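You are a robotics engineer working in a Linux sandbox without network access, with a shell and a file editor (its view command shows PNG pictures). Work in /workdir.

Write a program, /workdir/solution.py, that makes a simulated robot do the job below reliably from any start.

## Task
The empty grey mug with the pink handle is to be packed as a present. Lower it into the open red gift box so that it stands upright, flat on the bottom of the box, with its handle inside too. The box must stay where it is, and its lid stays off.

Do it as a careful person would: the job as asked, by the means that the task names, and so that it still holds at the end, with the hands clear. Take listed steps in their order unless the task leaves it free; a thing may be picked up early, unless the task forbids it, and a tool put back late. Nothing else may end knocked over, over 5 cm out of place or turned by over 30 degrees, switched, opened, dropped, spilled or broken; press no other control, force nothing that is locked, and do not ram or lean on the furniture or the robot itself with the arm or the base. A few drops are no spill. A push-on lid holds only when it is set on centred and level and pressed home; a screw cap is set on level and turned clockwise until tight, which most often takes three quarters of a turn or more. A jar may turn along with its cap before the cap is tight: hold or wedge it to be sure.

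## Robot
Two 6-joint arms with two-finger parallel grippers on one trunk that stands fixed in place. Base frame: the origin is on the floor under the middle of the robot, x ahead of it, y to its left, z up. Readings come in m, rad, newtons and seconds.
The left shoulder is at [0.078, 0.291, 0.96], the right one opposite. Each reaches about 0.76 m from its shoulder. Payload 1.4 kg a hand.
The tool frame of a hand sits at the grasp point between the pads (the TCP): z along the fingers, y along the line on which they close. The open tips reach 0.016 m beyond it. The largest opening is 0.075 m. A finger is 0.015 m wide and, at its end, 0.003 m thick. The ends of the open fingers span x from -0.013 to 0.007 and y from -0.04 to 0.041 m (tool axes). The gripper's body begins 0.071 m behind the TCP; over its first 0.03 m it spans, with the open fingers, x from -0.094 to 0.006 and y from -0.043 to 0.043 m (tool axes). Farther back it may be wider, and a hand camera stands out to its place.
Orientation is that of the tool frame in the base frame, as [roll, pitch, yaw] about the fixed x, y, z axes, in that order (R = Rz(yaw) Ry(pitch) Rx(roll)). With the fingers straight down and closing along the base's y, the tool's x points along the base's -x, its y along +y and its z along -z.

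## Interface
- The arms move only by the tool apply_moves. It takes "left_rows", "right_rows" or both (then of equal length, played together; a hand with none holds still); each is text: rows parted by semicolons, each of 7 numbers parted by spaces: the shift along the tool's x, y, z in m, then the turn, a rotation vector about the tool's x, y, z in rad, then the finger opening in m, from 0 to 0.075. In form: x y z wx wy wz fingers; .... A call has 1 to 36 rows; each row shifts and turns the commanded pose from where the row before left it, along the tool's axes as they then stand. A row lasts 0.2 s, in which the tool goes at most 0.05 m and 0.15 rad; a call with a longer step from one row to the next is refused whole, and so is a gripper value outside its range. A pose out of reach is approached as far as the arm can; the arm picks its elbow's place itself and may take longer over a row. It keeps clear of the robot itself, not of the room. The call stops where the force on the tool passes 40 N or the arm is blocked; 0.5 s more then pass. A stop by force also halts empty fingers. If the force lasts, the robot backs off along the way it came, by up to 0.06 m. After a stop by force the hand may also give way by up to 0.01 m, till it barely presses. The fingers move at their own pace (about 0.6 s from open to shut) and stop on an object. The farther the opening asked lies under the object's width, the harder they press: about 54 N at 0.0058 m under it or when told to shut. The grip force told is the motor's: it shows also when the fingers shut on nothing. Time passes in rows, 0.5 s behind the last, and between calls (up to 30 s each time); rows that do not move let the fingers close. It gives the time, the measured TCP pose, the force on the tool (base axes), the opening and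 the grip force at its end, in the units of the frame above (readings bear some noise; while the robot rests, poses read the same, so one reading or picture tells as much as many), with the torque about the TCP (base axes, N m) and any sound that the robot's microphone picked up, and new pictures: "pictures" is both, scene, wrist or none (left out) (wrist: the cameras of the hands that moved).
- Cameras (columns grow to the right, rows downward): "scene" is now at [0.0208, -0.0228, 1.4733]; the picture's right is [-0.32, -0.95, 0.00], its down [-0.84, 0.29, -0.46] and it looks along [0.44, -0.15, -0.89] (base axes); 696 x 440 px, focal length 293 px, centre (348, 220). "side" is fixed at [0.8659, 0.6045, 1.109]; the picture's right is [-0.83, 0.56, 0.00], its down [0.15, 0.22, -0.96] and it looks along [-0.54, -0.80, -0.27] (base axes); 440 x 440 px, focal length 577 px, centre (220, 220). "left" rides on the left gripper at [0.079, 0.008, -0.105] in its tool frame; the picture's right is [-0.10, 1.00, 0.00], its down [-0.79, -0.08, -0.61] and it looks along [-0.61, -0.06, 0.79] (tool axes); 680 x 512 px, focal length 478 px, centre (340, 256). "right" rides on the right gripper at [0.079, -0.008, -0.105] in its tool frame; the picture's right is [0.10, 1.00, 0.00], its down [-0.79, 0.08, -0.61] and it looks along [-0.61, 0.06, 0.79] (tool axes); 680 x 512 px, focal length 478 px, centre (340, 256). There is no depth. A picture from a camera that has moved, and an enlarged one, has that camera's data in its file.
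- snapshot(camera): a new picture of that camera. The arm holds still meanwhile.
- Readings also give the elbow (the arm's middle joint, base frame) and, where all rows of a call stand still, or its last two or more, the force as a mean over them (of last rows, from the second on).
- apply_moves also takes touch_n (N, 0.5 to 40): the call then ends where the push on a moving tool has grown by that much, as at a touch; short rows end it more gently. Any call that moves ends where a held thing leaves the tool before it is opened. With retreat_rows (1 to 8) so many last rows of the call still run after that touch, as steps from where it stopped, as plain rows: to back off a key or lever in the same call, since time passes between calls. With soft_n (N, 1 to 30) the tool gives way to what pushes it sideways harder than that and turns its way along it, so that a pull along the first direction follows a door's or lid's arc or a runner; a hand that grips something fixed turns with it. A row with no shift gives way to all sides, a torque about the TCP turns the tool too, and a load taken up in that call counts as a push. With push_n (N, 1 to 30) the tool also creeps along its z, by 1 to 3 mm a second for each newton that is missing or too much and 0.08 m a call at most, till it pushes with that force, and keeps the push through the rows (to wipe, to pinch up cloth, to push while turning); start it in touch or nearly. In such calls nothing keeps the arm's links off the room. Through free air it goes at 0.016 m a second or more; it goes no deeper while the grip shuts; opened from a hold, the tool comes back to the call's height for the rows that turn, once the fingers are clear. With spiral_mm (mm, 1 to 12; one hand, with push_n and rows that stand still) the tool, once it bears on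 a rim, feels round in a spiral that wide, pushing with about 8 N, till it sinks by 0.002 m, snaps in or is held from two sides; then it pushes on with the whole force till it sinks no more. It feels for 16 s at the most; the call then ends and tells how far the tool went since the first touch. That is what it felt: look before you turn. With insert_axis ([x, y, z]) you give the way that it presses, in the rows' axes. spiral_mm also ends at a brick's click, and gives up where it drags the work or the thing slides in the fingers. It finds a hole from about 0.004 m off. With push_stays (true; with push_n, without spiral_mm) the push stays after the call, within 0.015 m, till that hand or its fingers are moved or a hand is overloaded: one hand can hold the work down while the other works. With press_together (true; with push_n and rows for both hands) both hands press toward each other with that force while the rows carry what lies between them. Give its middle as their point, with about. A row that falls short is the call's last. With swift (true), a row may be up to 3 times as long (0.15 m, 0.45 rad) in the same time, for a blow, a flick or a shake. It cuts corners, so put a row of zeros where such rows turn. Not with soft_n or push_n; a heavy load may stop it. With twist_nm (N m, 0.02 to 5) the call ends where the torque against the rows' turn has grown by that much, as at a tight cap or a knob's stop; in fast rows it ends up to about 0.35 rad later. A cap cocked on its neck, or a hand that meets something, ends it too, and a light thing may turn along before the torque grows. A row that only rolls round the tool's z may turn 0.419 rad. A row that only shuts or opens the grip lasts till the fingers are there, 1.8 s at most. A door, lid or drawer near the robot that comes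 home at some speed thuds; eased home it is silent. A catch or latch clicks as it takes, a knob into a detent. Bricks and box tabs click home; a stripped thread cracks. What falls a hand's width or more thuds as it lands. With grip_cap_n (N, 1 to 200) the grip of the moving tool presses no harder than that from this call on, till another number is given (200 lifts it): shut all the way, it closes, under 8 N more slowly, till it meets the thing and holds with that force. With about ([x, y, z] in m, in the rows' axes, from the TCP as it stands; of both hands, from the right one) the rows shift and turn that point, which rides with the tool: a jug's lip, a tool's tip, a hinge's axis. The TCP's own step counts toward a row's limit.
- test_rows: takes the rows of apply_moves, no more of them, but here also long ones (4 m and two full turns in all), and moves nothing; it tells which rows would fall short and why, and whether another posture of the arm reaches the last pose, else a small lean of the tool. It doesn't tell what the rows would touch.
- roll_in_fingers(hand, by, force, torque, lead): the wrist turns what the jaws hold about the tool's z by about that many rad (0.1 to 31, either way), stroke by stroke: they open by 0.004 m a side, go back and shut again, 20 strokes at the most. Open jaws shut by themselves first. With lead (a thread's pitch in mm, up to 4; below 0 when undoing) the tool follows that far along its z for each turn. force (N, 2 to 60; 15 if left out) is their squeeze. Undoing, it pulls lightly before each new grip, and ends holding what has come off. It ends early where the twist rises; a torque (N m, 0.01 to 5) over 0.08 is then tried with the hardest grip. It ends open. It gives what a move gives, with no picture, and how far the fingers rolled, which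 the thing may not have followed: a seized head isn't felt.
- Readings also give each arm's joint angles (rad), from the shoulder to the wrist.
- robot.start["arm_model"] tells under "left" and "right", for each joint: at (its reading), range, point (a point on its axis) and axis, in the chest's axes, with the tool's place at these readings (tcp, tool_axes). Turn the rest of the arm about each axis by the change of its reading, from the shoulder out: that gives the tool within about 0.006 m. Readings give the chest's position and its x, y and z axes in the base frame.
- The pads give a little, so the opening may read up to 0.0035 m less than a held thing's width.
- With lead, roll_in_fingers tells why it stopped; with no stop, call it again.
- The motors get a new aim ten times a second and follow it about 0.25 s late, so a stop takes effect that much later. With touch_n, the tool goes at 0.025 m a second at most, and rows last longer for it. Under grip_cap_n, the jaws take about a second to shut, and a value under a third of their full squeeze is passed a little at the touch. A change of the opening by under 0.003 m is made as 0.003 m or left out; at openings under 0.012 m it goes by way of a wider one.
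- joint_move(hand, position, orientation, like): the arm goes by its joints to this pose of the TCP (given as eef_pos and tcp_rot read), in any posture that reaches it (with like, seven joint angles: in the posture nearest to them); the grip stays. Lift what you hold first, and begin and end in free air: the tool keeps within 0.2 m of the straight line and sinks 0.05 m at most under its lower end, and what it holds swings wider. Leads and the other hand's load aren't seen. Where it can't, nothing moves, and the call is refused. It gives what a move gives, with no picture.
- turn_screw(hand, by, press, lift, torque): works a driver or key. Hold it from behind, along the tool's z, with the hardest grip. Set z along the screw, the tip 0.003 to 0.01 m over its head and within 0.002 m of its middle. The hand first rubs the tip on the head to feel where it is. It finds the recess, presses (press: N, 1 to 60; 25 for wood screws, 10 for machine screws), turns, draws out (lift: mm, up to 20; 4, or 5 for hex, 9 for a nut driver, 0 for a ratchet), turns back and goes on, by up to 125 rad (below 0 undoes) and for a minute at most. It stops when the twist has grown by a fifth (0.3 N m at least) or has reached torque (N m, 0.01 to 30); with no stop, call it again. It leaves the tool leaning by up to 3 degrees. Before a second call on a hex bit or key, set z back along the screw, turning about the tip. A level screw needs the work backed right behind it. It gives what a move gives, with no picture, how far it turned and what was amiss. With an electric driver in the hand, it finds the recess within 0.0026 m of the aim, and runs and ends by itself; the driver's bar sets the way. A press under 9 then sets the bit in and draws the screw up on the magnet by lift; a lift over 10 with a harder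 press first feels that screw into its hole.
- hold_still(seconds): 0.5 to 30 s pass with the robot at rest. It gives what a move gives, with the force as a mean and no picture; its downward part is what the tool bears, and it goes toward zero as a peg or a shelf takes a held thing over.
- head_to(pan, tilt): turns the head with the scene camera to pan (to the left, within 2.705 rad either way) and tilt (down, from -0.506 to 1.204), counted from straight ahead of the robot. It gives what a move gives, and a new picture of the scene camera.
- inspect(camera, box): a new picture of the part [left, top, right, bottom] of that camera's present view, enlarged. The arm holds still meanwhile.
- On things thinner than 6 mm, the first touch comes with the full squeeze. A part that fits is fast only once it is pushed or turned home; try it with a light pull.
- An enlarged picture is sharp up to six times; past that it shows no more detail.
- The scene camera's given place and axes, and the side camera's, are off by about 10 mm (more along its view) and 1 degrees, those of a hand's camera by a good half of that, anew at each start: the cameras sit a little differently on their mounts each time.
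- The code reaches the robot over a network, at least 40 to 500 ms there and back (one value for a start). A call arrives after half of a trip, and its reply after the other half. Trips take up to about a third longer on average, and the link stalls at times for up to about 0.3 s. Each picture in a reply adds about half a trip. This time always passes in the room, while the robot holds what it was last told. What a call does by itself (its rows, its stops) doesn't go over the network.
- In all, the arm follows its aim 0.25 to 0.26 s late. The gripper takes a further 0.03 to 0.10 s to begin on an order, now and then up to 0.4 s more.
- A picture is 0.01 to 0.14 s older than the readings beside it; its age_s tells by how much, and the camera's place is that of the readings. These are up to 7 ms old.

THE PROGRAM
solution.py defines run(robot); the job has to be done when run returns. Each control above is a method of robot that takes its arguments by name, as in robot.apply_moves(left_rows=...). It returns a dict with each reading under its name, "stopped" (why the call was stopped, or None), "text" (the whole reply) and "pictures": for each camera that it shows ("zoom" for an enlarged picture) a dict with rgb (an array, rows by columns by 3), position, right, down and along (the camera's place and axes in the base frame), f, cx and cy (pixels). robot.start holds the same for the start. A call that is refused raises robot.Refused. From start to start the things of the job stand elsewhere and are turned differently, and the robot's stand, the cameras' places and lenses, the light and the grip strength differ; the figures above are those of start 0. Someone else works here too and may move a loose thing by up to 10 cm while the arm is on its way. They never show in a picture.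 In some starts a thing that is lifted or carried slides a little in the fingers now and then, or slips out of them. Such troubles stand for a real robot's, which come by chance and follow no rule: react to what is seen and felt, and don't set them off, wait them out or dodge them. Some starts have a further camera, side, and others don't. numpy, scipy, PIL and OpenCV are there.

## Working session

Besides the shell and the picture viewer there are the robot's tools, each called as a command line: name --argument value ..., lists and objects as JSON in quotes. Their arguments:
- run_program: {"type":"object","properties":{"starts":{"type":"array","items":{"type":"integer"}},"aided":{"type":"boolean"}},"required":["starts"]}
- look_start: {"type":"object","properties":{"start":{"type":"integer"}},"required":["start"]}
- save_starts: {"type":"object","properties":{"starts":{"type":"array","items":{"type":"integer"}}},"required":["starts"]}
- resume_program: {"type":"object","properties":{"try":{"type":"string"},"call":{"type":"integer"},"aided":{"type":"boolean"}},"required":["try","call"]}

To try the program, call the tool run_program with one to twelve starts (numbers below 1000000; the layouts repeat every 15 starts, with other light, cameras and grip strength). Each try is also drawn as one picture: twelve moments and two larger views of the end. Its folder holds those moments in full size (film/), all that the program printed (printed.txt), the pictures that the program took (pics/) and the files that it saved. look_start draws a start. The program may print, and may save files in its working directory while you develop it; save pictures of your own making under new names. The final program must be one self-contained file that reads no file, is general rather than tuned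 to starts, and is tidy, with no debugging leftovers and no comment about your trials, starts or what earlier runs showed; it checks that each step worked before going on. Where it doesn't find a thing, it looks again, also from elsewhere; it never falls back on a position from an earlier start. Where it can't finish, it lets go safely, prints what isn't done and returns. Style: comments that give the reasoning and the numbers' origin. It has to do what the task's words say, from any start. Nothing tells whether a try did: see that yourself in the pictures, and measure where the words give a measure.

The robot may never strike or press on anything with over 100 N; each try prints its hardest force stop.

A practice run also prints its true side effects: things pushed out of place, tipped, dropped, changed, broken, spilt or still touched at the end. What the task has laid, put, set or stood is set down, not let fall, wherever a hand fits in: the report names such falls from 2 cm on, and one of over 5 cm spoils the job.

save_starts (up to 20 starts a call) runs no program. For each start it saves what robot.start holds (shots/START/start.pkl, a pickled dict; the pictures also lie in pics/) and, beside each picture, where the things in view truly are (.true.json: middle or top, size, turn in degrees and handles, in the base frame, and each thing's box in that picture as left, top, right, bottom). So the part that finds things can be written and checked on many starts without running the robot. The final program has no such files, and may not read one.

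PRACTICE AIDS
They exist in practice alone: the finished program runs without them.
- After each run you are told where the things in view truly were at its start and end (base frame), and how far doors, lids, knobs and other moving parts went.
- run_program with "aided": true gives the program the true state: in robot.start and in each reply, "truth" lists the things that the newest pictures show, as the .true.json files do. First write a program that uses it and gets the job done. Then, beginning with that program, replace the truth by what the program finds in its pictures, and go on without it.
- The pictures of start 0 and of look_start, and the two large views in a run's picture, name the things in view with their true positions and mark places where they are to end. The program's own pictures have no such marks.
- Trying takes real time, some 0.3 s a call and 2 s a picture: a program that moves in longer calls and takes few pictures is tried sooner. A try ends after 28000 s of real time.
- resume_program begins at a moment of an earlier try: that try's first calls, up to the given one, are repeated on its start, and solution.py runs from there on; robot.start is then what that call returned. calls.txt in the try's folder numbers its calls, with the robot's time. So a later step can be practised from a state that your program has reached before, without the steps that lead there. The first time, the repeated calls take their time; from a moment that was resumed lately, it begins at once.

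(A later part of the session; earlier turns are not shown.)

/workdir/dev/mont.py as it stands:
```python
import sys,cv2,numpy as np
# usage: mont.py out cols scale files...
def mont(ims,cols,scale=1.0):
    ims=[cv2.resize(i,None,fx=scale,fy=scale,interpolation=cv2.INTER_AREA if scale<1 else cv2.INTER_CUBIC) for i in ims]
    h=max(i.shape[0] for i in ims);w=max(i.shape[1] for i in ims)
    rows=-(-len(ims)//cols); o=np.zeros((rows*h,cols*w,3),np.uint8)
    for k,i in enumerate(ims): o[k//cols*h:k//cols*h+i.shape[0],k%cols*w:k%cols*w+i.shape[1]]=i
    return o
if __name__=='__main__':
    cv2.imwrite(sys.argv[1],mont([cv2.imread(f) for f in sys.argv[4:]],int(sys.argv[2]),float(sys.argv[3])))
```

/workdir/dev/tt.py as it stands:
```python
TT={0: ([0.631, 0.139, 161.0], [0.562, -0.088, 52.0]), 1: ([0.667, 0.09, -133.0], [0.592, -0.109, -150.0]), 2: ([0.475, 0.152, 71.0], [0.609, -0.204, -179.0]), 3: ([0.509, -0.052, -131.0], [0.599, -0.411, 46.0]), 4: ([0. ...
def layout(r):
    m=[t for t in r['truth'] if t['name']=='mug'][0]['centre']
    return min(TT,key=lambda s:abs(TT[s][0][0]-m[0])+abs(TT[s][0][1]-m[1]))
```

```bash
cd /workdir && cat src/50_job.py; cat dev/hook.py; cat dev/load.py
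```

```text
# ---------------------------------------------------------------------------
# The job.
# ---------------------------------------------------------------------------
MUG_WEIGHT = 3.4                    # N, from the force readings with and without it
HEAD_VIEWS = [(-0.1, 0.87, 0.0), (-0.5, 0.8, 0.1), (0.35, 0.8, 0.1)]     # pan, tilt, arms wider by
COMFORTABLE = 14.0                  # a plan up to this cost is carried out as it is
ROUNDS = 6
SMALL_TURNS = [lean + yaw * UP for yaw in (0, -5 * DEG, 5 * DEG)
               for lean in [np.zeros(3), *(4 * DEG * heading(np.arange(6) * 60 * DEG))]]


def level(v):
    return unit(v * (1, 1, 0))


def still(thing):
    """The thing as something to measure a camera by."""
    return Body(thing, doubt(FIXED, FIXED), thing.marks, thing.solids)


class Job:
    def __init__(self, robot):
        self.link = Link(robot)
        self.arms = [Arm(self.link, side) for side in ("left", "right")]
        self.eye = self.wide = None     # the head camera's fitted pose and its whole view
        self.box = self.mug = None
        self.arm = self.held = None     # the arm at work and the mug's pose in its hand
        self.holding = False
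        self.watcher = None             # the other arm, while its camera looks on

    # --- the head camera ---------------------------------------------------
    def zoom(self, point, radius):
        middle = self.wide.project(self.eye, point)
        half = radius * self.wide.f / np.linalg.norm(point - self.eye.p)
        low = np.clip(middle - half, 0, self.wide.size - 20)
        high = np.clip(middle + half, low + 20, self.wide.size)
        reply = self.link.call("inspect", camera="scene", box=[int(v) for v in (*low, *high)])
        return Picture(reply["pictures"]["zoom"])

    def head(self, *pictures, doubts=doubt(FIXED, FIXED)):
        return Camera(self.eye, doubts, pictures, [s for arm in self.arms for s in arm.screens()])

    def find_box(self):
        """The box and an enlarged picture of it, or None twice."""
        known = [self.box.pose()] if self.box else []
        for guess in known + box_guesses(self.eye, self.wide, TABLE_Z):
            camera = self.head(self.zoom(guess.p + 0.05 * UP, 0.13))
            box = box_body(guess, [0.03, 0.03, 0.015, 0.02, 0.02, 0.3])
            lock_on(camera, box, box, 0.02)
            fit([camera], [box], (0.01, 0.008) + NARROWING)
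            share, count = agreement(camera, box)
            if share > 0.65 and count > 60:
                return box, camera.pictures[0]
        return None, None

    def find_mug(self, box, box_picture):
        """The mug, in the box or on the table, and an enlarged picture of it, or None twice."""
        for guess in [None] + mug_guesses(self.eye, self.wide, TABLE_Z):
            camera = self.head(box_picture if guess is None else self.zoom(guess.p + 0.05 * UP, 0.1))
            mug = Body(guess or box.shifted(BOX_FLOOR * UP), [0.03, 0.03, 0.015, 0.02, 0.02, FIXED],
                       body_marks, [MUG_SOLID])
            lock_on(camera, mug, mug, 0.03, others=[box])
            fit([camera], [mug, still(box)], (0.006,) + NARROWING)
            share, count = agreement(camera, mug, [box])
            if share > 0.7 and count > 75:
                yaw, pink = handle_yaw([camera], mug, [box])
                if pink > 1:            # the pen pot has the mug's size, but no handle
                    return mug_body(mug @ upright(np.zeros(3), yaw), mug.doubt), camera.pictures[0]
        return None, None

    def survey(self):
        """Find box and mug, with the arms out of the way.  That both stand level also
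        corrects the head camera's told pose, which is good to 10 mm and a degree."""
        for pan, tilt, wider in HEAD_VIEWS:
            for arm in self.arms:
                arm.park(wider)
                if arm.mount is None:
                    arm.measure_mount()
            self.wide = Picture(self.link.call("head_to", pan=pan, tilt=tilt)["pictures"]["scene"])
            self.eye = self.wide.told
            box, box_picture = self.find_box()
            mug, mug_picture = self.find_mug(box, box_picture) if box else (None, None)
            if mug:
                break
        else:
            raise Trouble("I can't find the mug standing upright" if box else "I can't find the box")
        inside = abs(box.inward(mug.p)[:2]).max() < BOX_OUT + MUG_R - 0.01
        box.expected, box.doubt = upright(np.r_[box.p[:2], TABLE_Z], box.yaw), standing(0.05, 0.0005, 0.5)
        mug.expected = upright(np.r_[mug.p[:2], TABLE_Z + inside * BOX_FLOOR], mug.yaw)
        mug.doubt = [0.05, 0.05, 0.01, 0.1, 0.1, 0.5] if inside else standing(0.05, 0.0005, 0.5)
        camera = self.head(*{id(p): p for p in (box_picture, mug_picture)}.values(), doubts=doubt(0.01, DEG))
        fit([camera], [box, mug])
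        self.eye, self.box, self.mug = camera.pose(), box, mug

    def packed(self):
        """Upright, down on the floor (a mug on its handle would be 15 mm higher), all inside."""
        mug = self.box.inv() @ self.mug
        return (mug.lean < 4 * DEG and mug.p[2] < BOX_FLOOR + 0.008
                and abs(mug.outward(MUG_POINTS)[:, :2]).max() < BOX_ROOM + 0.003)

    # --- taking the mug ----------------------------------------------------
    def check_unmoved(self):
        """Someone may have moved mug or box since the survey."""
        apart = np.linalg.norm(self.mug.p - self.box.p)
        camera = self.head(self.zoom((self.mug.p + self.box.p) / 2 + 0.05 * UP, apart / 2 + 0.1))
        for name, thing in (("mug", self.mug), ("box", self.box)):
            share, count = agreement(camera, thing, [self.mug, self.box])
            if share < 0.4 and count > 40:
                raise Trouble("the %s is no longer where it was" % name)

    def near_view(self, mug, camera, mover, metres, radians):
        """Fit the mug in the working hand's camera; `mover`, one of the two, may be three
        times `metres` off.  Tells whether it fits."""
        lock_on(camera, mug, mover, 3.5 * metres, depths=np.linspace(-3, 3, 9) * metres,
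                rolls=(-radians, 0, radians))
        fit([camera], [mug], [min(reach, metres) for reach in NARROWING])
        share, count = agreement(camera, mug)
        return share > 0.72 and count > 30

    def locate_hand(self, metres, radians):
        """Find the hand from the standing mug in its camera."""
        camera = self.arm.camera(metres, radians, [(self.box, BOX_SOLIDS)])
        if not self.near_view(Body(self.mug, doubt(FIXED, FIXED), body_marks), camera, camera, metres, radians):
            raise Trouble("the hand's camera doesn't find the mug where it was")
        self.arm.learn(camera.pose(), self.arm.mount)

    def take(self, arm, held):
        self.arm, self.held = arm, held
        grasp = self.mug @ held.inv()
        stand_off = grasp.shifted(-0.1 * heading(hand_azimuth(grasp)) + 0.07 * UP)
        over = grasp.shifted(0.042 * UP)            # the tips 12 mm or more above the rim
        arm.opening = APPROACH_OPENING
        arm.move(stand_off.shifted(0.06 * UP), stand_off)
        self.check_unmoved()
        self.locate_hand(0.015, 4 * DEG)            # the readings can be 35 mm and 7 degrees off
        arm.move(stand_off, over, step=0.02)
        self.locate_hand(0.004, 1.5 * DEG)
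        arm.settle(over)
        arm.move(grasp, step=0.01)
        self.locate_hand(0.002, DEG)
        arm.settle(grasp)
        if np.linalg.norm(arm.pose().p - grasp.p) > 0.006:
            raise Trouble("the fingers don't get down over the mug's wall")
        arm.grip(0.0)
        self.held, self.holding = arm.pose().inv() @ self.mug, True
        self.check_grip()

    def check_grip(self):
        """The mug can slide in the fingers: measure anew where it sits in them."""
        if not 0.002 < self.arm.width() < 0.016:    # flat pads on the curved 4 mm wall read 4 to 12 mm
            raise Trouble("the fingers don't hold the mug's wall")
        camera = self.arm.camera(FIXED, FIXED, [(self.box, BOX_SOLIDS)])
        mug = Body(self.in_hand(), doubt(0.006, 3 * DEG), body_marks)
        if self.near_view(mug, camera, mug, 0.006, 4 * DEG):
            self.held = self.arm.pose().inv() @ mug

    def in_hand(self):
        return self.arm.pose() @ self.held

    def lift(self):
        """Off the table: without bracing, the weight would bend the arm and drag the mug by 2 cm."""
        arm = self.arm
        arm.move(arm.braced(arm.pose().shifted(0.025 * UP), MUG_WEIGHT, self.in_hand().p), step=0.008)

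    def carry(self, mug):
        """Up to this pose's height, then across.  The arm is never sent down first: its
        joints would then rest on their friction and sink by up to 2 cm on the way."""
        for _ in range(4):
            short = mug.p[2] - self.in_hand().p[2]
            if short > 0.003:
                self.arm.move(self.arm.pose().shifted(short * UP), step=0.015)
            self.check_grip()
            if mug.p[2] - self.in_hand().p[2] < 0.005:
                break
        else:
            raise Trouble("the arm doesn't get the mug high enough")
        self.arm.move(mug.shifted(max(self.in_hand().p[2] - mug.p[2], 0) * UP) @ self.held.inv(), step=0.018)
        self.check_grip()

    # --- watching the held mug ---------------------------------------------
    def post_watcher(self):
        """The head can't tell near from far to a few mm; the free hand's camera, from the side, can."""
        watcher = next(arm for arm in self.arms if arm is not self.arm)
        post = lookout(watcher, self.box.p + 0.11 * UP, self.eye.p)
        if post is None:
            return
        self.watcher = watcher
        for reach in (0.08, 0.02):      # the first look shows how far off the hand points
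            watcher.move(post)
            camera, box = watcher.camera(0.015, 4 * DEG, self.arm.screens()), still(self.box)
            camera.screens.append((self.in_hand(), [MUG_SOLID]))
            lock_on(camera, box, camera, reach, depths=np.arange(-0.03, 0.031, 0.015), rolls=np.arange(-6, 7, 3) * DEG)
            fit([camera], [box])
            share, count = agreement(camera, box)
            if share < 0.6 or count < 45:
                raise Trouble("the free hand's camera doesn't find the box")
            watcher.learn(camera.pose(), watcher.mount)

    def watch(self, reach, turns=((0, 0, 0),)):
        """Measure the held mug and the box, and from the mug, where the hand is."""
        mug = mug_body(self.in_hand(), doubt(0.006, 3 * DEG))
        box = box_body(self.box, standing(0.005, FIXED, 2 * DEG))
        apart = np.linalg.norm(mug.p - box.p)
        cameras = [self.head(self.zoom((mug.p + box.p) / 2 + 0.05 * UP, apart / 2 + 0.1))]
        if self.watcher:
            cameras.append(self.watcher.camera(0.003, 0.5 * DEG, self.arm.screens()))
        lock_in_space(cameras, mug, (reach,) * 3, turns, [box])
        fit(cameras, [box, mug], NARROWING[2:])
        for name, thing in (("box", box), ("mug", mug)):
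            views = [agreement(camera, thing, [box, mug]) for camera in cameras]
            shares = [share for share, count in views if count > 35]        # the hand hides much
            if not shares or max(shares) < 0.55 or min(shares) < 0.45:
                raise Trouble("I can't see the %s where it should be" % name)
        self.box = box
        self.arm.learn(mug, self.held)

    # --- setting it down ---------------------------------------------------
    def steer(self, mug):
        """Bring the held mug to this pose, up or down in short steps that each mend the last."""
        arm, goal, stalls = self.arm, mug @ self.held.inv(), 0
        while abs(above := arm.pose().p[2] - goal.p[2]) > 0.012:
            arm.move(goal.shifted((above - np.copysign(0.012, above)) * UP), step=0.006)
            stalls = stalls + 1 if abs(arm.pose().p[2] - goal.p[2]) > abs(above) - 0.003 else 0
            if stalls > 3:                          # friction accounts for 25 mm of lost travel at most
                raise Trouble("something is in the mug's way")
        arm.settle(goal, within=0.0015, tries=4)
        self.check_grip()

    def set_down(self, mug):
        """Feel for the ground under this pose, hand the weight over to it, and let go."""
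        arm, goal, stalls = self.arm, mug @ self.held.inv(), 0
        for _ in range(30):
            height = arm.pose().p[2] - goal.p[2]
            arm.move(goal.shifted((height - 0.005) * UP), step=0.005)
            stalls = stalls + 1 if arm.pose().p[2] - goal.p[2] > height - 0.0015 else 0
            if stalls >= (2 if height < 0.008 else 7):
                break
        else:
            raise Trouble("I feel no ground under the mug")
        if height > 0.015:
            raise Trouble("something stops the mug on its way down")
        # Two stalled steps have given off a third of the weight; with most of the rest
        # off too, the arm doesn't spring up when the fingers open.
        rest = goal.shifted((arm.pose().p[2] - goal.p[2]) * UP)
        arm.move(arm.braced(rest, -0.5 * MUG_WEIGHT, mug.p), step=0.005)
        self.let_go()

    def let_go(self):
        self.arm.grip(RELEASE_OPENING)
        self.holding = False
        self.arm.move(self.arm.pose().shifted(0.06 * UP), step=0.01)

    def choose_seat(self):
        cost, mug = best_seat(self.arm, self.held, self.box, least_spare=0.005)
        if cost >= NO_WAY:
            raise Trouble("held like this, the mug doesn't go into the box")
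        return mug.yaw

    def pack(self, arm, held):
        self.take(arm, held)
        yaw = self.choose_seat()
        self.lift()
        self.carry(seat(self.box, yaw, lowered_points(self.held))[0].shifted((CARRY_HEIGHT - BOX_FLOOR) * UP))
        self.post_watcher()
        self.watch(0.025, SMALL_TURNS)
        # The foot's heights over the box's floor at which it is measured and centred again.
        for height in (CARRY_HEIGHT - BOX_FLOOR, BOX_H + 0.004, 0.06, 0.022):
            for _ in range(4):
                points = lowered_points(self.held)
                goal, play = seat(self.box, yaw, points)
                self.steer(goal.shifted(height * UP))
                self.watch(0.009)
                mug = self.box.inv() @ self.in_hand()
                if (BOX_ROOM - abs(mug.outward(points)[:, :2]).max() > min(0.008, 0.6 * play)
                        and mug.lean < 3 * DEG):
                    break
            else:
                raise Trouble("the mug won't stay centred over the box")
        self.set_down(seat(self.box, yaw, points)[0])

    def stage(self, arm, held, staged):
        """Stand the mug where it can be packed from."""
        self.take(arm, held)
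        self.lift()
        self.carry(staged.shifted(STAGING_HEIGHT * UP))
        self.set_down(staged)

    # --- all together ------------------------------------------------------
    def put_back(self):
        """Stand the mug where it was taken from."""
        here = self.in_hand()
        if np.linalg.norm((here.p - self.mug.p)[:2]) > 0.02:
            height = STAGING_HEIGHT
            if passing_cost(self.held, self.mug, upright(np.r_[here.p[:2], TABLE_Z], here.yaw), self.box) >= NO_WAY:
                height = CARRY_HEIGHT
                if here.p[2] < TABLE_Z + BOX_H:
                    self.steer(here.shifted((TABLE_Z + BOX_H - here.p[2]) * UP))
            self.carry(self.mug.shifted(max(height, self.in_hand().p[2] - TABLE_Z + 0.01) * UP))
        if self.in_hand().p[2] > self.mug.p[2] + 0.03:
            self.steer(self.mug.shifted(0.02 * UP))
        self.set_down(self.mug)

    def withdraw(self):
        """Both hands empty, then up, back and away from the things."""
        if self.watcher:
            self.watcher.park()
            self.watcher = None
        if self.holding and self.arm.width() > 0.002:
            self.put_back()
        if self.arm:
            self.holding, self.arm.opening = False, max(self.arm.opening, RELEASE_OPENING)
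            hand = self.arm.pose()
            clear = hand.shifted(max(TABLE_Z + MUG_H + 0.045 - hand.p[2], 0) * UP)
            self.arm.move(clear, step=0.01)
            self.arm.move(clear.shifted(-0.1 * level(hand.p - self.arm.base) + 0.06 * UP))
            self.arm.park()
            self.arm = None

    def advance(self):
        """Pack the mug or, if that would stretch the arm or cramp the hand, move it to a better place."""
        cost, arm, held = best_packing(self.arms, self.mug, self.box)
        if cost > COMFORTABLE:
            table = TableMap(self.head(self.zoom(self.mug.p, TableMap.SPAN)), self.mug, self.box)
            staged_cost, *staging = best_staging(self.arms, self.mug, self.box, table)
            if staged_cost + 3 < cost and staged_cost < NO_WAY:
                return self.stage(*staging)
        if cost >= NO_WAY:
            raise Trouble("neither arm can take the mug and reach the box with it")
        self.pack(arm, held)


def run(robot):
    job, reason = Job(robot), "the mug doesn't stand in the box"
    for rounds_left in range(ROUNDS, -1, -1):
        try:
            job.withdraw()
            job.survey()
            if job.packed():
                print("Done: the mug stands in the box, handle inside, and the hands are clear.")
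                return
            if rounds_left:
                job.advance()
        except Trouble as trouble:
            reason = str(trouble)
            print("Starting over: %s." % reason)
    print("Not done: the mug is not packed (%s)." % reason)




# ======================= development hook =======================
import pickle as _pk, time as _tm, traceback as _tb
def _r(x,k=1e3,n=1): return np.round(np.asarray(x,float)*k,n).tolist()
class _Rec:
    def __init__(s,robot): s._r=robot; s.log=[]; s.start=robot.start; s.Refused=robot.Refused
    def __getattr__(s,n):
        f=getattr(s._r,n)
        def g(**k):
            r=f(**k); s.log.append((n,k,r))
            if r.get('stopped') or 'sound' in r.get('text','') : print('   !!',len(s.log),n,r.get('stopped'),[l for l in r['text'].split('\n') if 'sound' in l or 'stop' in l])
            return r
        return g
_S={'n':0,'fits':[]}
import builtins as _bi
_det=open('detail.txt','w')
def print(*a):
    _bi.print(*a,file=_det,flush=True); t=str(a[0])
    if not t.startswith(('fit',' >','  ##','   !!')): _bi.print(*[str(x)[:150] if 'Traceback' not in t else x for x in a])
def _draw(cam,things,pic):
    im=pic.rgb[...,::-1].copy()
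    for t in things:
        _,u,n,K=visible_marks(cam,pic,t,things)
        if not len(u): continue
        w=max(0.0009*pixels_per_metre(cam,pic,t),1.5); off,st=find_edges(pic,u,n,K,w)
        for p,o,s in zip(u,off,st): cv2.circle(im,tuple(np.round(p*8).astype(int)),9,(0,255,0) if s>3 and abs(o)<=w else (255,0,255),-1,cv2.LINE_AA,3)
    return im
_fit=fit
def fit(cameras,things,*a,**k):
    import sys
    _fit(cameras,things,*a,**k); _S['n']+=1; who=sys._getframe(1).f_code.co_name; who=sys._getframe(2).f_code.co_name if who=='near_view' else who
    ims=[_draw(c,things,p) for c in cameras for p in c.pictures]; H=max(i.shape[0] for i in ims)
    cv2.imwrite('fit%03d_%s.jpg'%(_S['n'],who),np.hstack([np.pad(i,((0,H-i.shape[0]),(0,0),(0,0))) for i in ims]),[1,90])
    s='fit%03d c%d %s'%(_S['n'],len(_S['rec'].log),who)
    for t in things:
        s+=' | '+' '.join('%.2f/%d'%agreement(c,t,things) for c in cameras)
        if t.doubt[0]>1e-5: s+=' p%s y%.0f l%.1f d%s'%(_r(t.p),t.yaw/DEG,t.lean/DEG,_r(t.p-t.expected.p))
    for c in cameras:
        if c.doubt[0]>1e-5: s+=' | cam%s %s'%(_r(c.p-c.expected.p,n=0),_r(turn_vector(c.R@c.expected.R.T),1/DEG))
    print(s)
    _S['fits'].append((who,len(_S['rec'].log),[(c.p,c.R,c.expected.p,c.expected.R,c.doubt) for c in cameras],[(t.p,t.R,getattr(t.marks,'__name__',''),t.expected.p,t.expected.R,t.doubt) for t in things]))
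def _wrap(cls,name,after=None):
    f=getattr(cls,name)
    def g(self,*a,**k):
        try: r=f(self,*a,**k)
        except Trouble as e: print('  ##',name,'trouble:',e); raise
        if after: after(self,r,*a,**k)
        return r
    setattr(cls,name,g)
def _truth(link): return [(t['name'][-3:],t['centre'],t['yaw'],t['tilt'],t['foot_top_z'][0]) for t in link.now.get('truth',[]) if t['name'] in('mug','gift box') and 'centre' in t]
def _true(link):
    T={t['name']:t for t in link.now.get('truth',[]) if 'centre' in t}
    if 'mug' not in T or 'gift box' not in T: return ''
    m,b=T['mug'],T['gift box']; w=(m['yaw']+20)*DEG
    M=upright(np.array(m['centre'])-.0192*heading(w-20*DEG+12*DEG)*0-.0192*heading(w-17*DEG),w); B=upright(b['centre'],b['yaw']*DEG)
    return 'TRUE mug %s y%.0f tilt %s foot %.0f box %s y%.0f clear %.0f'%(_r(m['centre'][:2],n=0),m['yaw'],m['tilt'],m['foot_top_z'][0]*1e3-750,_r(b['centre'][:2],n=0),b['yaw'],(BOX_ROOM-abs((B.inv()@M).outward(MUG_POINTS)[:,:2]).max())*1e3)
def _state(tag):
    def f(j,r,*a,**k):
        if j.arm is None or j.held is None: print(' >',tag); return
        m=j.in_hand(); b=j.box.inv()@m
        print(' >',tag,'c%d t%.0f'%(len(_S['rec'].log),j.link.now['clock']),'mug',_r(m.p,n=0),'inbox',_r(b.p),'yaw %.0f lean %.1f'%(b.yaw/DEG,b.lean/DEG),'w %.1f'%(j.arm.width()*1e3),'Fz',j.link.now[j.arm.side+'_wrist_force'][2],'spare %.0f'%(j.arm.spare_reach(j.arm.pose())*1e3),*(['off',_r(m.p-a[0].p)] if a and isinstance(a[0],Pose) else []),_true(j.link))
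    return f
for _n in('take','lift','carry','steer','let_go','watch'): _wrap(Job,_n,_state(_n))
_wrap(Job,'survey',lambda j,r:print(' > survey packed',j.packed(),*_truth(j.link)))
_bs=best_staging
def best_staging(arms,mug,box,table):
    r=_bs(arms,mug,box,table); im=cv2.cvtColor(np.clip(table.room*2500,0,255).astype(np.uint8),cv2.COLOR_GRAY2BGR); im[table.room==0]=(0,0,255)
    for q in staging_places(arms,mug,box,table): cv2.circle(im,tuple(((q[:2]-table.corner)/table.CELL).astype(int)),0,(0,160,0),-1)
    if r[1]:
        cv2.circle(im,tuple(((r[3].p[:2]-table.corner)/table.CELL).astype(int)),13,(255,0,0),1); G=mug@r[2].inv()
        print(' > staging cost %.1f %s tilt %.0f to'%(r[0],r[1].side,np.arccos(-G.R[2,2])/DEG),_r(r[3].p),'%.0f'%(r[3].yaw/DEG))
    else: print(' > no staging')
    cv2.imwrite('table%03d.png'%_S['n'],cv2.resize(im.transpose(1,0,2)[::-1,::-1],None,fx=2.5,fy=2.5))
    return r
_bp=best_packing
def best_packing(arms,mug,box):
    import sys
    c,a,held=_bp(arms,mug,box)
    if a and sys._getframe(1).f_code.co_name!='best_staging':
        G=mug@held.inv(); az=np.arctan2(G.R[1,2],G.R[0,2]); c2,m=best_seat(a,held,box)
        print(' > plan cost %.1f %s side %d tilt %.0f swing %.0f handle %.0f play %.1f'%(c,a.side,np.sign(np.cross(heading(az),G.p-mug.p)[2]),np.arccos(-G.R[2,2])/DEG,(az-a.azimuth_to(mug.p))/DEG,wrap(mug.yaw-az)/DEG,seat(box,m.yaw,lowered_points(held))[1]*1e3))
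    return c,a,held
_run=run
def run(robot):
    rec=_S['rec']=_Rec(robot); t=_tm.process_time()
    try: _run(rec)
    except Exception: print(_tb.format_exc())
    finally:
        _pk.dump((rec.start,rec.log),open('log.pkl','wb')); _pk.dump(_S['fits'],open('fits.pkl','wb')); print('calls',len(rec.log),'cpu %.0f'%(_tm.process_time()-t))
import glob,sys,pickle,json
sys.path.insert(0,'/workdir/dev')
for _f in sorted(glob.glob('/workdir/src/*.py')): exec(compile(open(_f).read(),_f,'exec'))
from tt import TT
from mont import mont
np.set_printoptions(precision=4, suppress=True, linewidth=170)
def draw(cam,things,pic=None,crop=None):
    pic=pic or cam.pictures[0]; im=pic.rgb[...,::-1].copy(); al=[]
    for t in things:
        _,u,n,K=visible_marks(cam,pic,t,things)
        if not len(u): continue
        w=max(0.0009*pixels_per_metre(cam,pic,t),1.5); off,st=find_edges(pic,u,n,K,w); al.append(u)
        for p,o,s in zip(u,off,st): cv2.circle(im,tuple(np.round(p*8).astype(int)),10,(0,255,0) if s>3 and abs(o)<=w else (255,0,255),-1,cv2.LINE_AA,3)
    if crop and al:
        u=np.vstack(al); a=np.maximum(u.min(0)-crop,0).astype(int); b=(u.max(0)+crop).astype(int); im=im[a[1]:b[1],a[0]:b[0]]
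    return im
def tool(r,h): return Pose(r[h+'_eef_pos'],Rotation.from_euler('xyz',r[h+'_tcp_rot']).as_matrix())
def now_at(start,log,c):
    n=dict(start)
    for _,_,r in log[:c]: n.update(r)
    return n
```

View /tmp/a.png

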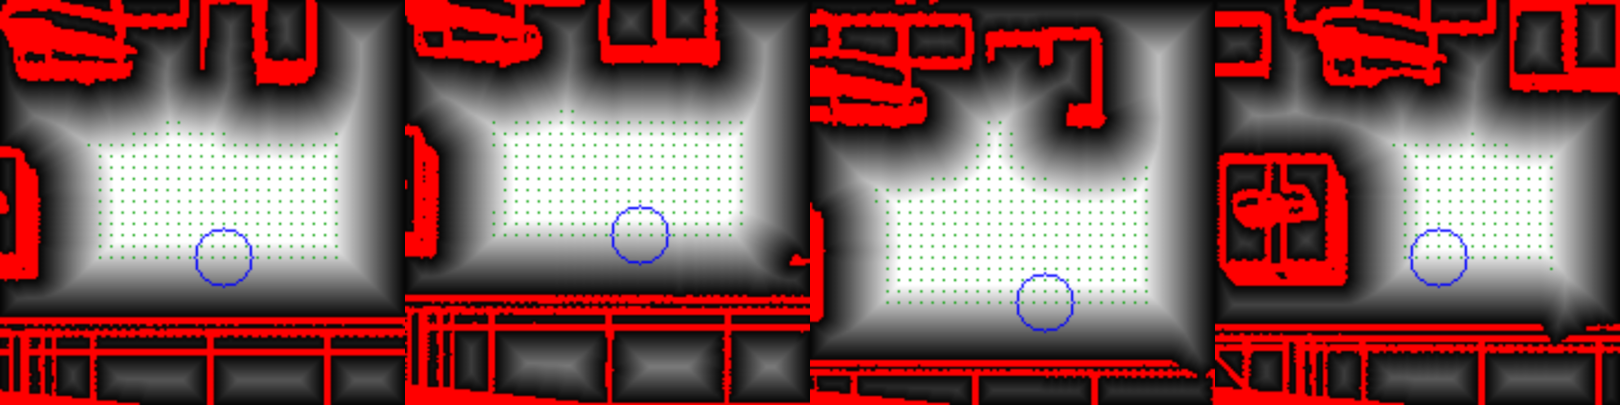

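```bash
cd /workdir && ls runs | tail -20; for s in 1 4 10 14; do echo == $s; grep -v '^fit' runs/009_start$s/detail.txt | cut -c1-230 | head -24; done
```

```text
004_start6
004_start8
005_start6
006_start6
007_start0
007_start2
007_start3
007_start5
008_start1
008_start2
008_start3
008_start4
008_start5
008_start6
009_start1
009_start10
009_start14
009_start3
009_start4
009_start6
== 1
 > survey packed False ('mug', [0.667, 0.09, 0.8], -133.0, 0, 0.75)
 > plan cost 15.9 left side 1 tilt 56 swing -12 handle -83 play 8.9
 > staging cost 9.0 left tilt 44 to [575.1, 74.1, 750.4] -151
  ## take trouble: the hand's camera doesn't find the mug where it was
Starting over: the hand's camera doesn't find the mug where it was.
 > survey packed False ('mug', [0.667, 0.09, 0.8], -133.0, 0, 0.75)
 > plan cost 25.4 left side 1 tilt 60 swing -8 handle -87 play 8.3
 > staging cost 10.3 left tilt 52 to [574.9, 74.1, 750.4] -147
  ## take trouble: the hand's camera doesn't find the mug where it was
Starting over: the hand's camera doesn't find the mug where it was.
 > survey packed False ('mug', [0.667, 0.09, 0.8], -133.0, 0, 0.75)
 > plan cost 25.0 left side 1 tilt 60 swing -8 handle -87 play 8.3
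 > staging cost 10.3 left tilt 52 to [575.0, 74.1, 750.4] -147
 > take c51 t70 mug [658.0, 102.0, 751.0] inbox [186.4, 131.9, 1.3] yaw -144 lean 1.3 w 8.4 Fz 1.2 spare 45 TRUE mug [675.0, 87.0] y-126 tilt 2 foot -1 box [592.0, -109.0] y-150 clear -165
 > lift c52 t72 mug [652.0, 104.0, 758.0] inbox [182.6, 137.3, 8.3] yaw -144 lean 0.7 w 8.4 Fz -3.7 spare 41 TRUE mug [670.0, 90.0] y-126 tilt 1 foot 4 box [592.0, -109.0] y-150 clear -162
   !! 55 apply_moves stopped in row 6 (left hand): the held thing left the tool; the commanded pose is now the measured one ['stopped in row 6 (left hand): the held thing left the tool; the commanded pose is now the measured one']
  ## carry trouble: the left arm was stopped (stopped in row 6 (left hand): the held thing left the tool; the commanded pose is now the measured one)
Starting over: the left arm was stopped (stopped in row 6 (left hand): the held thing left the tool; the commanded pose is now the measured one).
 > survey packed False ('mug', [0.663, 0.103, 0.8], -136.0, 0, 0.75)
 > plan cost 24.6 left side 1 tilt 60 swing -16 handle -83 play 8.7
 > staging cost 8.9 left tilt 48 to [572.4, 70.9, 750.5] -155
 > take c75 t101 mug [650.0, 117.0, 752.0] inbox [187.0, 149.7, 2.5] yaw -146 lean 1.8 w 9.2 Fz 0.2 spare 41 TRUE mug [663.0, 105.0] y-135 tilt 1 foot -1 box [592.0, -109.0] y-150 clear -165
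 > lift c76 t104 mug [647.0, 119.0, 767.0] inbox [185.6, 152.4, 17.7] yaw -147 lean 1.3 w 8.6 Fz -4.9 spare 38 TRUE mug [661.0, 108.0] y-135 tilt 2 foot 9 box [592.0, -109.0] y-150 clear -165
 > carry c80 t108 mug [583.0, 73.0, 774.0] inbox [107.2, 144.9, 24.8] yaw 176 lean 3.2 w 7.8 Fz -4.9 spare 53 off [11.1, 1.6, -1.2] TRUE mug [586.0, 55.0] y-170 tilt 4 foot 15 box [592.0, -109.0] y-150 clear -118
== 4
 > survey packed False ('mug', [0.634, 0.052, 0.8], -112.0, 0, 0.75)
 > plan cost 18.4 right side -1 tilt 64 swing -8 handle -117 play 13.0
 > staging cost 7.1 left tilt 44 to [588.4, 20.5, 750.3] -86
 > take c20 t29 mug [638.0, 65.0, 751.0] inbox [163.3, 151.6, 1.0] yaw -141 lean 0.9 w 8.4 Fz 1.6 spare 44 TRUE mug [639.0, 51.0] y-107 tilt 1 foot 0 box [653.0, -156.0] y-41 clear -142
 > lift c21 t32 mug [636.0, 68.0, 760.0] inbox [164.2, 155.4, 10.0] yaw -141 lean 0.8 w 8.1 Fz -5.5 spare 42 TRUE mug [638.0, 55.0] y-107 tilt 2 foot 3 box [653.0, -156.0] y-41 clear -145
 > carry c25 t35 mug [589.0, 24.0, 778.0] inbox [100.6, 161.2, 28.7] yaw -136 lean 0.8 w 8.1 Fz -3.3 spare 62 off [1.0, 3.7, 3.1] TRUE mug [593.0, 13.0] y-101 tilt 1 foot 24 box [653.0, -156.0] y-41 clear -145
 > let_go c40 t55 mug [585.0, 21.0, 787.0] inbox [95.5, 162.1, 36.9] yaw -135 lean 1.4 w 19.1 Fz -1.9 spare 56 TRUE mug [596.0, 10.0] y-100 tilt 0 foot 0 box [653.0, -156.0] y-41 clear -141
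 > survey packed False ('mug', [0.596, 0.01, 0.8], -100.0, 0, 0.75)
 > plan cost 6.5 right side -1 tilt 56 swing 4 handle -116 play 13.4
  ## take trouble: the hand's camera doesn't find the mug where it was
Starting over: the hand's camera doesn't find the mug where it was.
 > survey packed False ('mug', [0.596, 0.01, 0.8], -100.0, 0, 0.75)
 > plan cost 6.5 right side -1 tilt 56 swing 4 handle -116 play 13.4
  ## take trouble: the hand's camera doesn't find the mug where it was
Starting over: the hand's camera doesn't find the mug where it was.
 > survey packed False ('mug', [0.596, 0.01, 0.8], -100.0, 0, 0.75)
 > plan cost 6.5 right side -1 tilt 56 swing 4 handle -116 play 13.4
  ## take trouble: the hand's camera doesn't find the mug where it was
Starting over: the hand's camera doesn't find the mug where it was.
 > survey packed False ('mug', [0.596, 0.01, 0.8], -100.0, 0, 0.75)
 > plan cost 6.5 right side -1 tilt 56 swing 4 handle -116 play 13.4
  ## take trouble: the hand's camera doesn't find the mug where it was
Starting over: the hand's camera doesn't find the mug where it was.
 > survey packed False ('mug', [0.596, 0.01, 0.8], -100.0, 0, 0.75)
== 10
 > survey packed False ('mug', [0.677, 0.061, 0.8], -70.0, 0, 0.75)
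 > staging cost 21.8 left tilt 52 to [595.1, 43.7, 750.7] -66
 > take c19 t27 mug [679.0, 74.0, 752.0] inbox [153.4, 162.1, 2.8] yaw -99 lean 2.5 w 8.5 Fz 2.3 spare 45 TRUE mug [686.0, 62.0] y-63 tilt 2 foot -1 box [703.0, -146.0] y-131 clear -146
 > lift c20 t30 mug [675.0, 76.0, 757.0] inbox [152.8, 166.8, 8.1] yaw -99 lean 1.5 w 7.8 Fz -5.0 spare 44 TRUE mug [685.0, 64.0] y-61 tilt 2 foot 1 box [703.0, -146.0] y-131 clear -148
 > carry c24 t32 mug [601.0, 49.0, 780.0] inbox [83.9, 205.5, 31.1] yaw -115 lean 0.6 w 7.8 Fz -4.3 spare 84 off [5.6, 5.2, 4.8] TRUE mug [607.0, 37.0] y-77 tilt 1 foot 27 box [703.0, -146.0] y-131 clear -187
 > let_go c39 t50 mug [590.0, 44.0, 789.0] inbox [73.8, 210.6, 39.3] yaw -116 lean 1.6 w 18.5 Fz -2.9 spare 83 TRUE mug [608.0, 30.0] y-74 tilt 0 foot 0 box [703.0, -146.0] y-131 clear -182
 > survey packed False ('mug', [0.608, 0.03, 0.8], -74.0, 0, 0.75)
 > plan cost 24.8 right side -1 tilt 68 swing 24 handle -110 play 12.1
 > staging cost 20.7 left tilt 48 to [602.5, 45.0, 750.8] -73
 > take c57 t76 mug [606.0, 42.0, 751.0] inbox [82.6, 195.9, 1.4] yaw -103 lean 0.4 w 8.5 Fz 2.7 spare 76 TRUE mug [612.0, 29.0] y-70 tilt 1 foot 0 box [703.0, -146.0] y-131 clear -179
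 > lift c58 t78 mug [604.0, 45.0, 756.0] inbox [82.9, 199.4, 6.6] yaw -103 lean 0.8 w 8.1 Fz -6.0 spare 72 TRUE mug [610.0, 31.0] y-70 tilt 1 foot 1 box [703.0, -146.0] y-131 clear -182
 > carry c62 t81 mug [610.0, 41.0, 796.0] inbox [83.2, 192.5, 46.5] yaw -123 lean 2.8 w 8.1 Fz -2.7 spare 50 off [7.0, -4.3, 20.0] TRUE mug [606.0, 23.0] y-90 tilt 3 foot 43 box [703.0, -146.0] y-131 clear -176
 > let_go c77 t99 mug [599.0, 45.0, 788.0] inbox [79.7, 203.3, 38.5] yaw -123 lean 1.4 w 19.2 Fz -2.4 spare 40 TRUE mug [604.0, 27.0] y-90 tilt 0 foot 0 box [703.0, -146.0] y-131 clear -180
 > survey packed False ('mug', [0.604, 0.027, 0.8], -90.0, 0, 0.75)
 > plan cost 18.9 right side -1 tilt 64 swing 8 handle -110 play 11.9
 > staging cost 19.0 left tilt 40 to [603.0, 57.3, 750.6] -73
  ## take trouble: the hand's camera doesn't find the mug where it was
Starting over: the hand's camera doesn't find the mug where it was.
 > survey packed False ('mug', [0.604, 0.027, 0.8], -90.0, 0, 0.75)
 > plan cost 15.2 right side -1 tilt 64 swing 12 handle -114 play 13.3
 > staging cost 15.1 left tilt 40 to [602.9, 57.6, 750.6] -73
  ## take trouble: the hand's camera doesn't find the mug where it was
Starting over: the hand's camera doesn't find the mug where it was.
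 > survey packed False ('mug', [0.604, 0.027, 0.8], -90.0, 0, 0.75)
== 14
 > survey packed False ('mug', [0.686, -0.023, 0.8], -64.0, 0, 0.75) ('box', [0.546, -0.244, 0.798], 149.0, 0, 0.75)
 > plan cost 19.2 right side -1 tilt 60 swing -20 handle -49 play 12.9
 > staging cost 7.0 right tilt 56 to [530.4, -58.9, 750.3] -34
  ## take trouble: the hand's camera doesn't find the mug where it was
Starting over: the hand's camera doesn't find the mug where it was.
 > survey packed False ('mug', [0.686, -0.023, 0.8], -64.0, 0, 0.75) ('box', [0.546, -0.244, 0.798], 149.0, 0, 0.75)
 > plan cost 31.7 right side -1 tilt 68 swing -20 handle -49 play 11.8
 > staging cost 8.7 left tilt 60 to [530.5, -59.0, 750.3] -86
  ## take trouble: the hand's camera doesn't find the mug where it was
Starting over: the hand's camera doesn't find the mug where it was.
 > survey packed False ('mug', [0.686, -0.023, 0.8], -64.0, 0, 0.75) ('box', [0.546, -0.244, 0.798], 149.0, 0, 0.75)
 > plan cost 31.7 right side -1 tilt 68 swing -20 handle -49 play 11.8
 > staging cost 8.7 left tilt 60 to [530.5, -59.0, 750.3] -86
  ## take trouble: the hand's camera doesn't find the mug where it was
Starting over: the hand's camera doesn't find the mug where it was.
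 > survey packed False ('mug', [0.686, -0.023, 0.8], -64.0, 0, 0.75) ('box', [0.546, -0.244, 0.798], 149.0, 0, 0.75)
 > plan cost 31.7 right side -1 tilt 68 swing -20 handle -49 play 11.8
 > staging cost 8.7 left tilt 60 to [530.5, -59.0, 750.3] -86
  ## take trouble: the hand's camera doesn't find the mug where it was
Starting over: the hand's camera doesn't find the mug where it was.
 > survey packed False ('mug', [0.686, -0.023, 0.8], -64.0, 0, 0.75) ('box', [0.546, -0.244, 0.798], 149.0, 0, 0.75)
 > plan cost 31.6 right side -1 tilt 68 swing -20 handle -49 play 11.8
 > staging cost 8.9 left tilt 60 to [530.3, -58.9, 750.3] -86
  ## take trouble: the hand's camera doesn't find the mug where it was
```

```bash
cd /workdir && python3 dev/mont.py /tmp/a.png 3 0.8 shots/10/pics/000_scene.png shots/4/pics/000_scene.png shots/14/pics/000_scene.png shots/1/pics/000_scene.png shots/5/pics/000_scene.png shots/6/pics/000_scene.png; cat dev/p1.py; cat dev/tt.py | head -30
```

```text
exec(open('dev/load.py').read())
import time
class FR:
    def __init__(s,st): s.start=st
st=pickle.load(open('shots/0/start.pkl','rb'))
link=Link(FR(st)); arms=[Arm(link,h) for h in('left','right')]
for a in arms: a.mount=a.reading().inv()@Picture(st['pictures'][a.side]).told
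def describe(arms,mug,box):
    t=time.time(); c,a,held=best_packing(arms,mug,box)
    if a is None: return 'none %.1fs'%(time.time()-t)
    G=mug@held.inv(); tilt=np.arccos(-G.R[2,2]); az=np.arctan2(G.R[1,2],G.R[0,2]); c2,m=best_seat(a,held,box); T=m@held.inv(); az2=np.arctan2(T.R[1,2],T.R[0,2])
    return 'cost %5.1f (%4.1f) %5s side %2d tilt %2.0f swing %3.0f %3.0f handle %4.0f play %.1f spare %.0f %.0f gap %.0f  %.1fs'%(c,c2,a.side,np.sign(np.cross(heading(az),G.p-mug.p)[2]),tilt/DEG,(az-a.azimuth_to(mug.p))/DEG,(az2-a.azimuth_to(box.p))/DEG,wrap(mug.yaw-az)/DEG,seat(box,m.yaw,lowered_points(held))[1]*1e3,a.spare_reach(G.shifted(CARRY_HEIGHT*UP))*1e3,a.spare_reach(T.shifted(CARRY_HEIGHT*UP))*1e3,gap_to_box(T.outward(HAND_POINTS),box)*1e3,time.time()-t)
def truth(s):
    (x,y,w),(bx,by,bw)=TT[s]; w=(w+17)*DEG
    return upright(np.array([x,y,.75])-.019*heading(w),w),upright((bx,by,.75),bw*DEG)
if __name__=='__main__':
  for s in TT: print(s,describe(arms,*truth(s)))
TT={0: ([0.631, 0.139, 161.0], [0.562, -0.088, 52.0]), 1: ([0.667, 0.09, -133.0], [0.592, -0.109, -150.0]), 2: ([0.475, 0.152, 71.0], [0.609, -0.204, -179.0]), 3: ([0.509, -0.052, -131.0], [0.599, -0.411, 46.0]), 4: ([0.634, 0.052, -112.0], [0.653, -0.156, -41.0]), 5: ([0.617, 0.091, 33.0], [0.643, -0.128, -88.0]), 6: ([0.632, 0.111, -91.0], [0.581, -0.166, 164.0]), 7: ([0.477, 0.16, 153.0], [0.529, -0.164, 121.0]), 8: ([0.576, 0.069, 40.0], [0.53, -0.105, -144.0]), 9: ([0.557, 0.02, -127.0], [0.595, -0.158, -137.0]), 10: ([0.677, 0.061, -70.0], [0.703, -0.146, -131.0]), 11: ([0.566, 0.118, -78.0], [0.6, -0.055, 69.0]), 12: ([0.611, 0.026, 42.0], [0.617, -0.163, 1.0]), 13: ([0.612, 0.029, -35.0], [0.598, -0.191, 122.0]), 14: ([0.686, -0.023, -64.0], [0.546, -0.244, 149.0])}
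def layout(r):
    m=[t for t in r['truth'] if t['name']=='mug'][0]['centre']
    return min(TT,key=lambda s:abs(TT[s][0][0]-m[0])+abs(TT[s][0][1]-m[1]))
```

View /tmp/a.png

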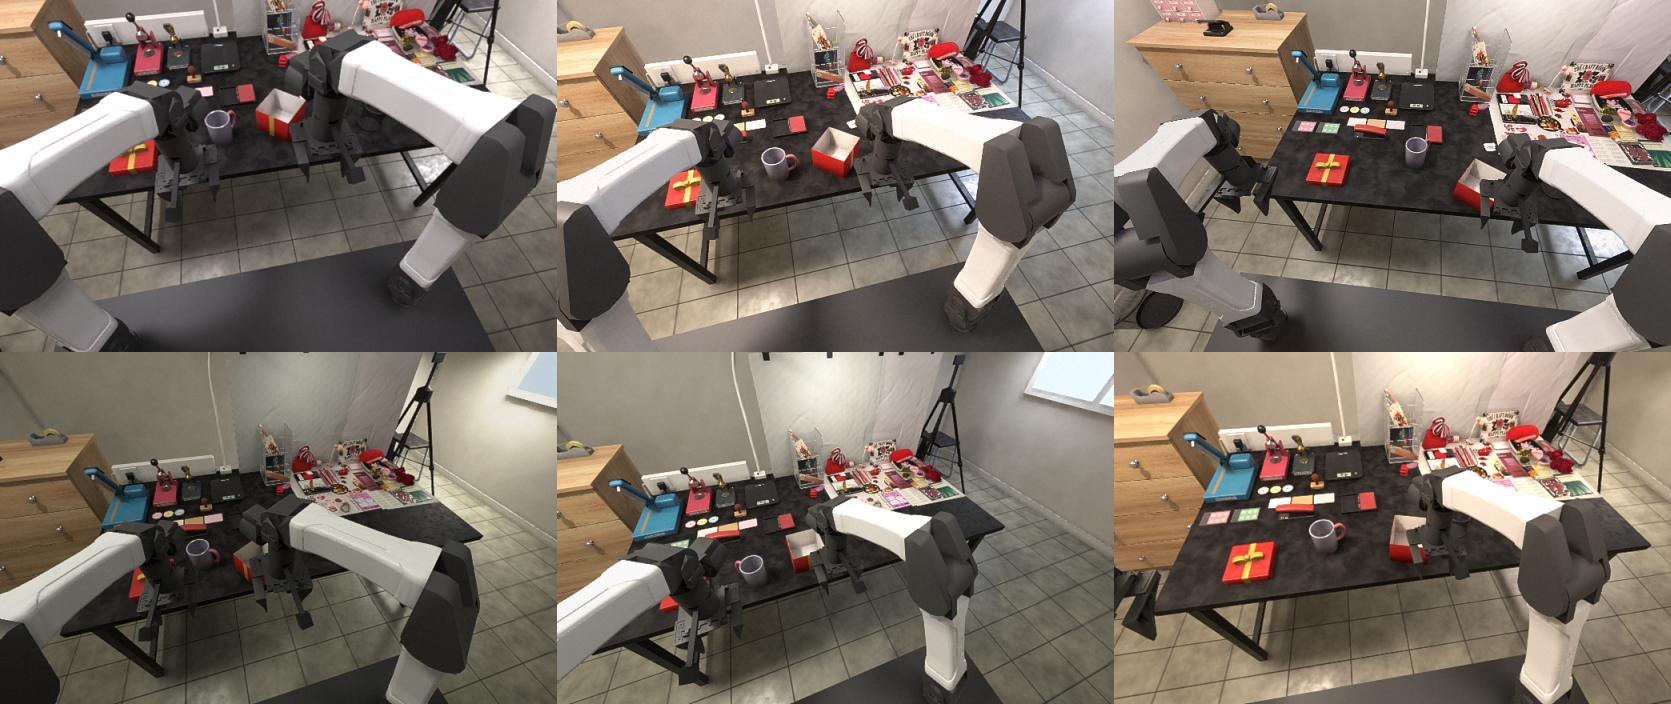

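```bash
cd /workdir && python3 dev/p1.py; ls runs/009_start4 | head -60
```

```text
0 cost  11.6 ( 1.5)  left side -1 tilt 60 swing -28   4 handle -139 play 13.1 spare 71 37 gap 17  0.3s
1 cost  26.3 (17.1)  left side  1 tilt 60 swing  -8  24 handle  -91 play 8.4 spare 32 19 gap 17  0.1s
2 cost   5.4 ( 0.5) right side  1 tilt 48 swing   0  -4 handle   42 play 12.7 spare 38 79 gap 25  0.4s
3 cost   1.2 ( 0.7) right side -1 tilt 40 swing  12 -12 handle -156 play 12.9 spare 59 44 gap 29  0.2s
4 cost  20.2 ( 3.2) right side -1 tilt 64 swing -12  16 handle -116 play 13.3 spare 20 65 gap 14  0.2s
5 cost  17.4 ( 6.9) right side -1 tilt 60 swing -12  -8 handle   27 play 9.0 spare 29 87 gap 17  0.3s
6 cost  34.4 (20.3)  left side  1 tilt 68 swing -24  24 handle  -33 play 8.7 spare 81 21 gap 11  0.3s
7 cost   8.5 ( 2.0) right side  1 tilt 56 swing   0  24 handle  124 play 12.5 spare 38 159 gap 20  0.6s
8 cost   8.1 ( 0.5)  left side  1 tilt 56 swing -32   8 handle  115 play 12.9 spare 54 45 gap 20  0.2s
9 cost   4.3 ( 1.3) right side -1 tilt 48 swing -16  20 handle -128 play 13.0 spare 37 53 gap 25  0.2s
10 none 0.2s
11 cost  11.2 ( 6.1)  left side  1 tilt 56 swing  -8  12 handle  -35 play 9.4 spare 128 38 gap 20  0.4s
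12 cost   9.2 ( 1.3) right side  1 tilt 52 swing  16  20 handle   13 play 13.0 spare 36 87 gap 23  0.2s
13 cost   8.0 ( 1.9) right side -1 tilt 56 swing   0  24 handle  -50 play 12.7 spare 39 91 gap 20  0.2s
14 cost  23.9 ( 6.3) right side -1 tilt 64 swing -24 -32 handle  -48 play 11.8 spare 23 188 gap 14  0.1s
calls.txt
detail.txt
film
film.png
fit001_measure_mount.jpg
fit002_measure_mount.jpg
fit003_find_box.jpg
fit004_find_mug.jpg
fit005_find_mug.jpg
fit006_survey.jpg
fit007_locate_hand.jpg
fit008_locate_hand.jpg
fit009_locate_hand.jpg
fit010_check_grip.jpg
fit011_check_grip.jpg
fit012_check_grip.jpg
fit013_find_box.jpg
fit014_find_mug.jpg
fit015_find_mug.jpg
fit016_survey.jpg
fit017_locate_hand.jpg
fit018_locate_hand.jpg
fit019_locate_hand.jpg
fit020_find_box.jpg
fit021_find_mug.jpg
fit022_find_mug.jpg
fit023_survey.jpg
fit024_locate_hand.jpg
fit025_locate_hand.jpg
fit026_locate_hand.jpg
fit027_find_box.jpg
fit028_find_mug.jpg
fit029_find_mug.jpg
fit030_survey.jpg
fit031_locate_hand.jpg
fit032_locate_hand.jpg
fit033_locate_hand.jpg
fit034_find_box.jpg
fit035_find_mug.jpg
fit036_find_mug.jpg
fit037_survey.jpg
fit038_locate_hand.jpg
fit039_locate_hand.jpg
fit040_locate_hand.jpg
fit041_find_box.jpg
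fit042_find_mug.jpg
fit043_find_mug.jpg
fit044_survey.jpg
fit045_locate_hand.jpg
fit046_locate_hand.jpg
fit047_locate_hand.jpg
fit048_find_box.jpg
fit049_find_mug.jpg
fit050_find_mug.jpg
fit051_survey.jpg
fits.pkl
log.pkl
pics
printed.txt
solution.py
```

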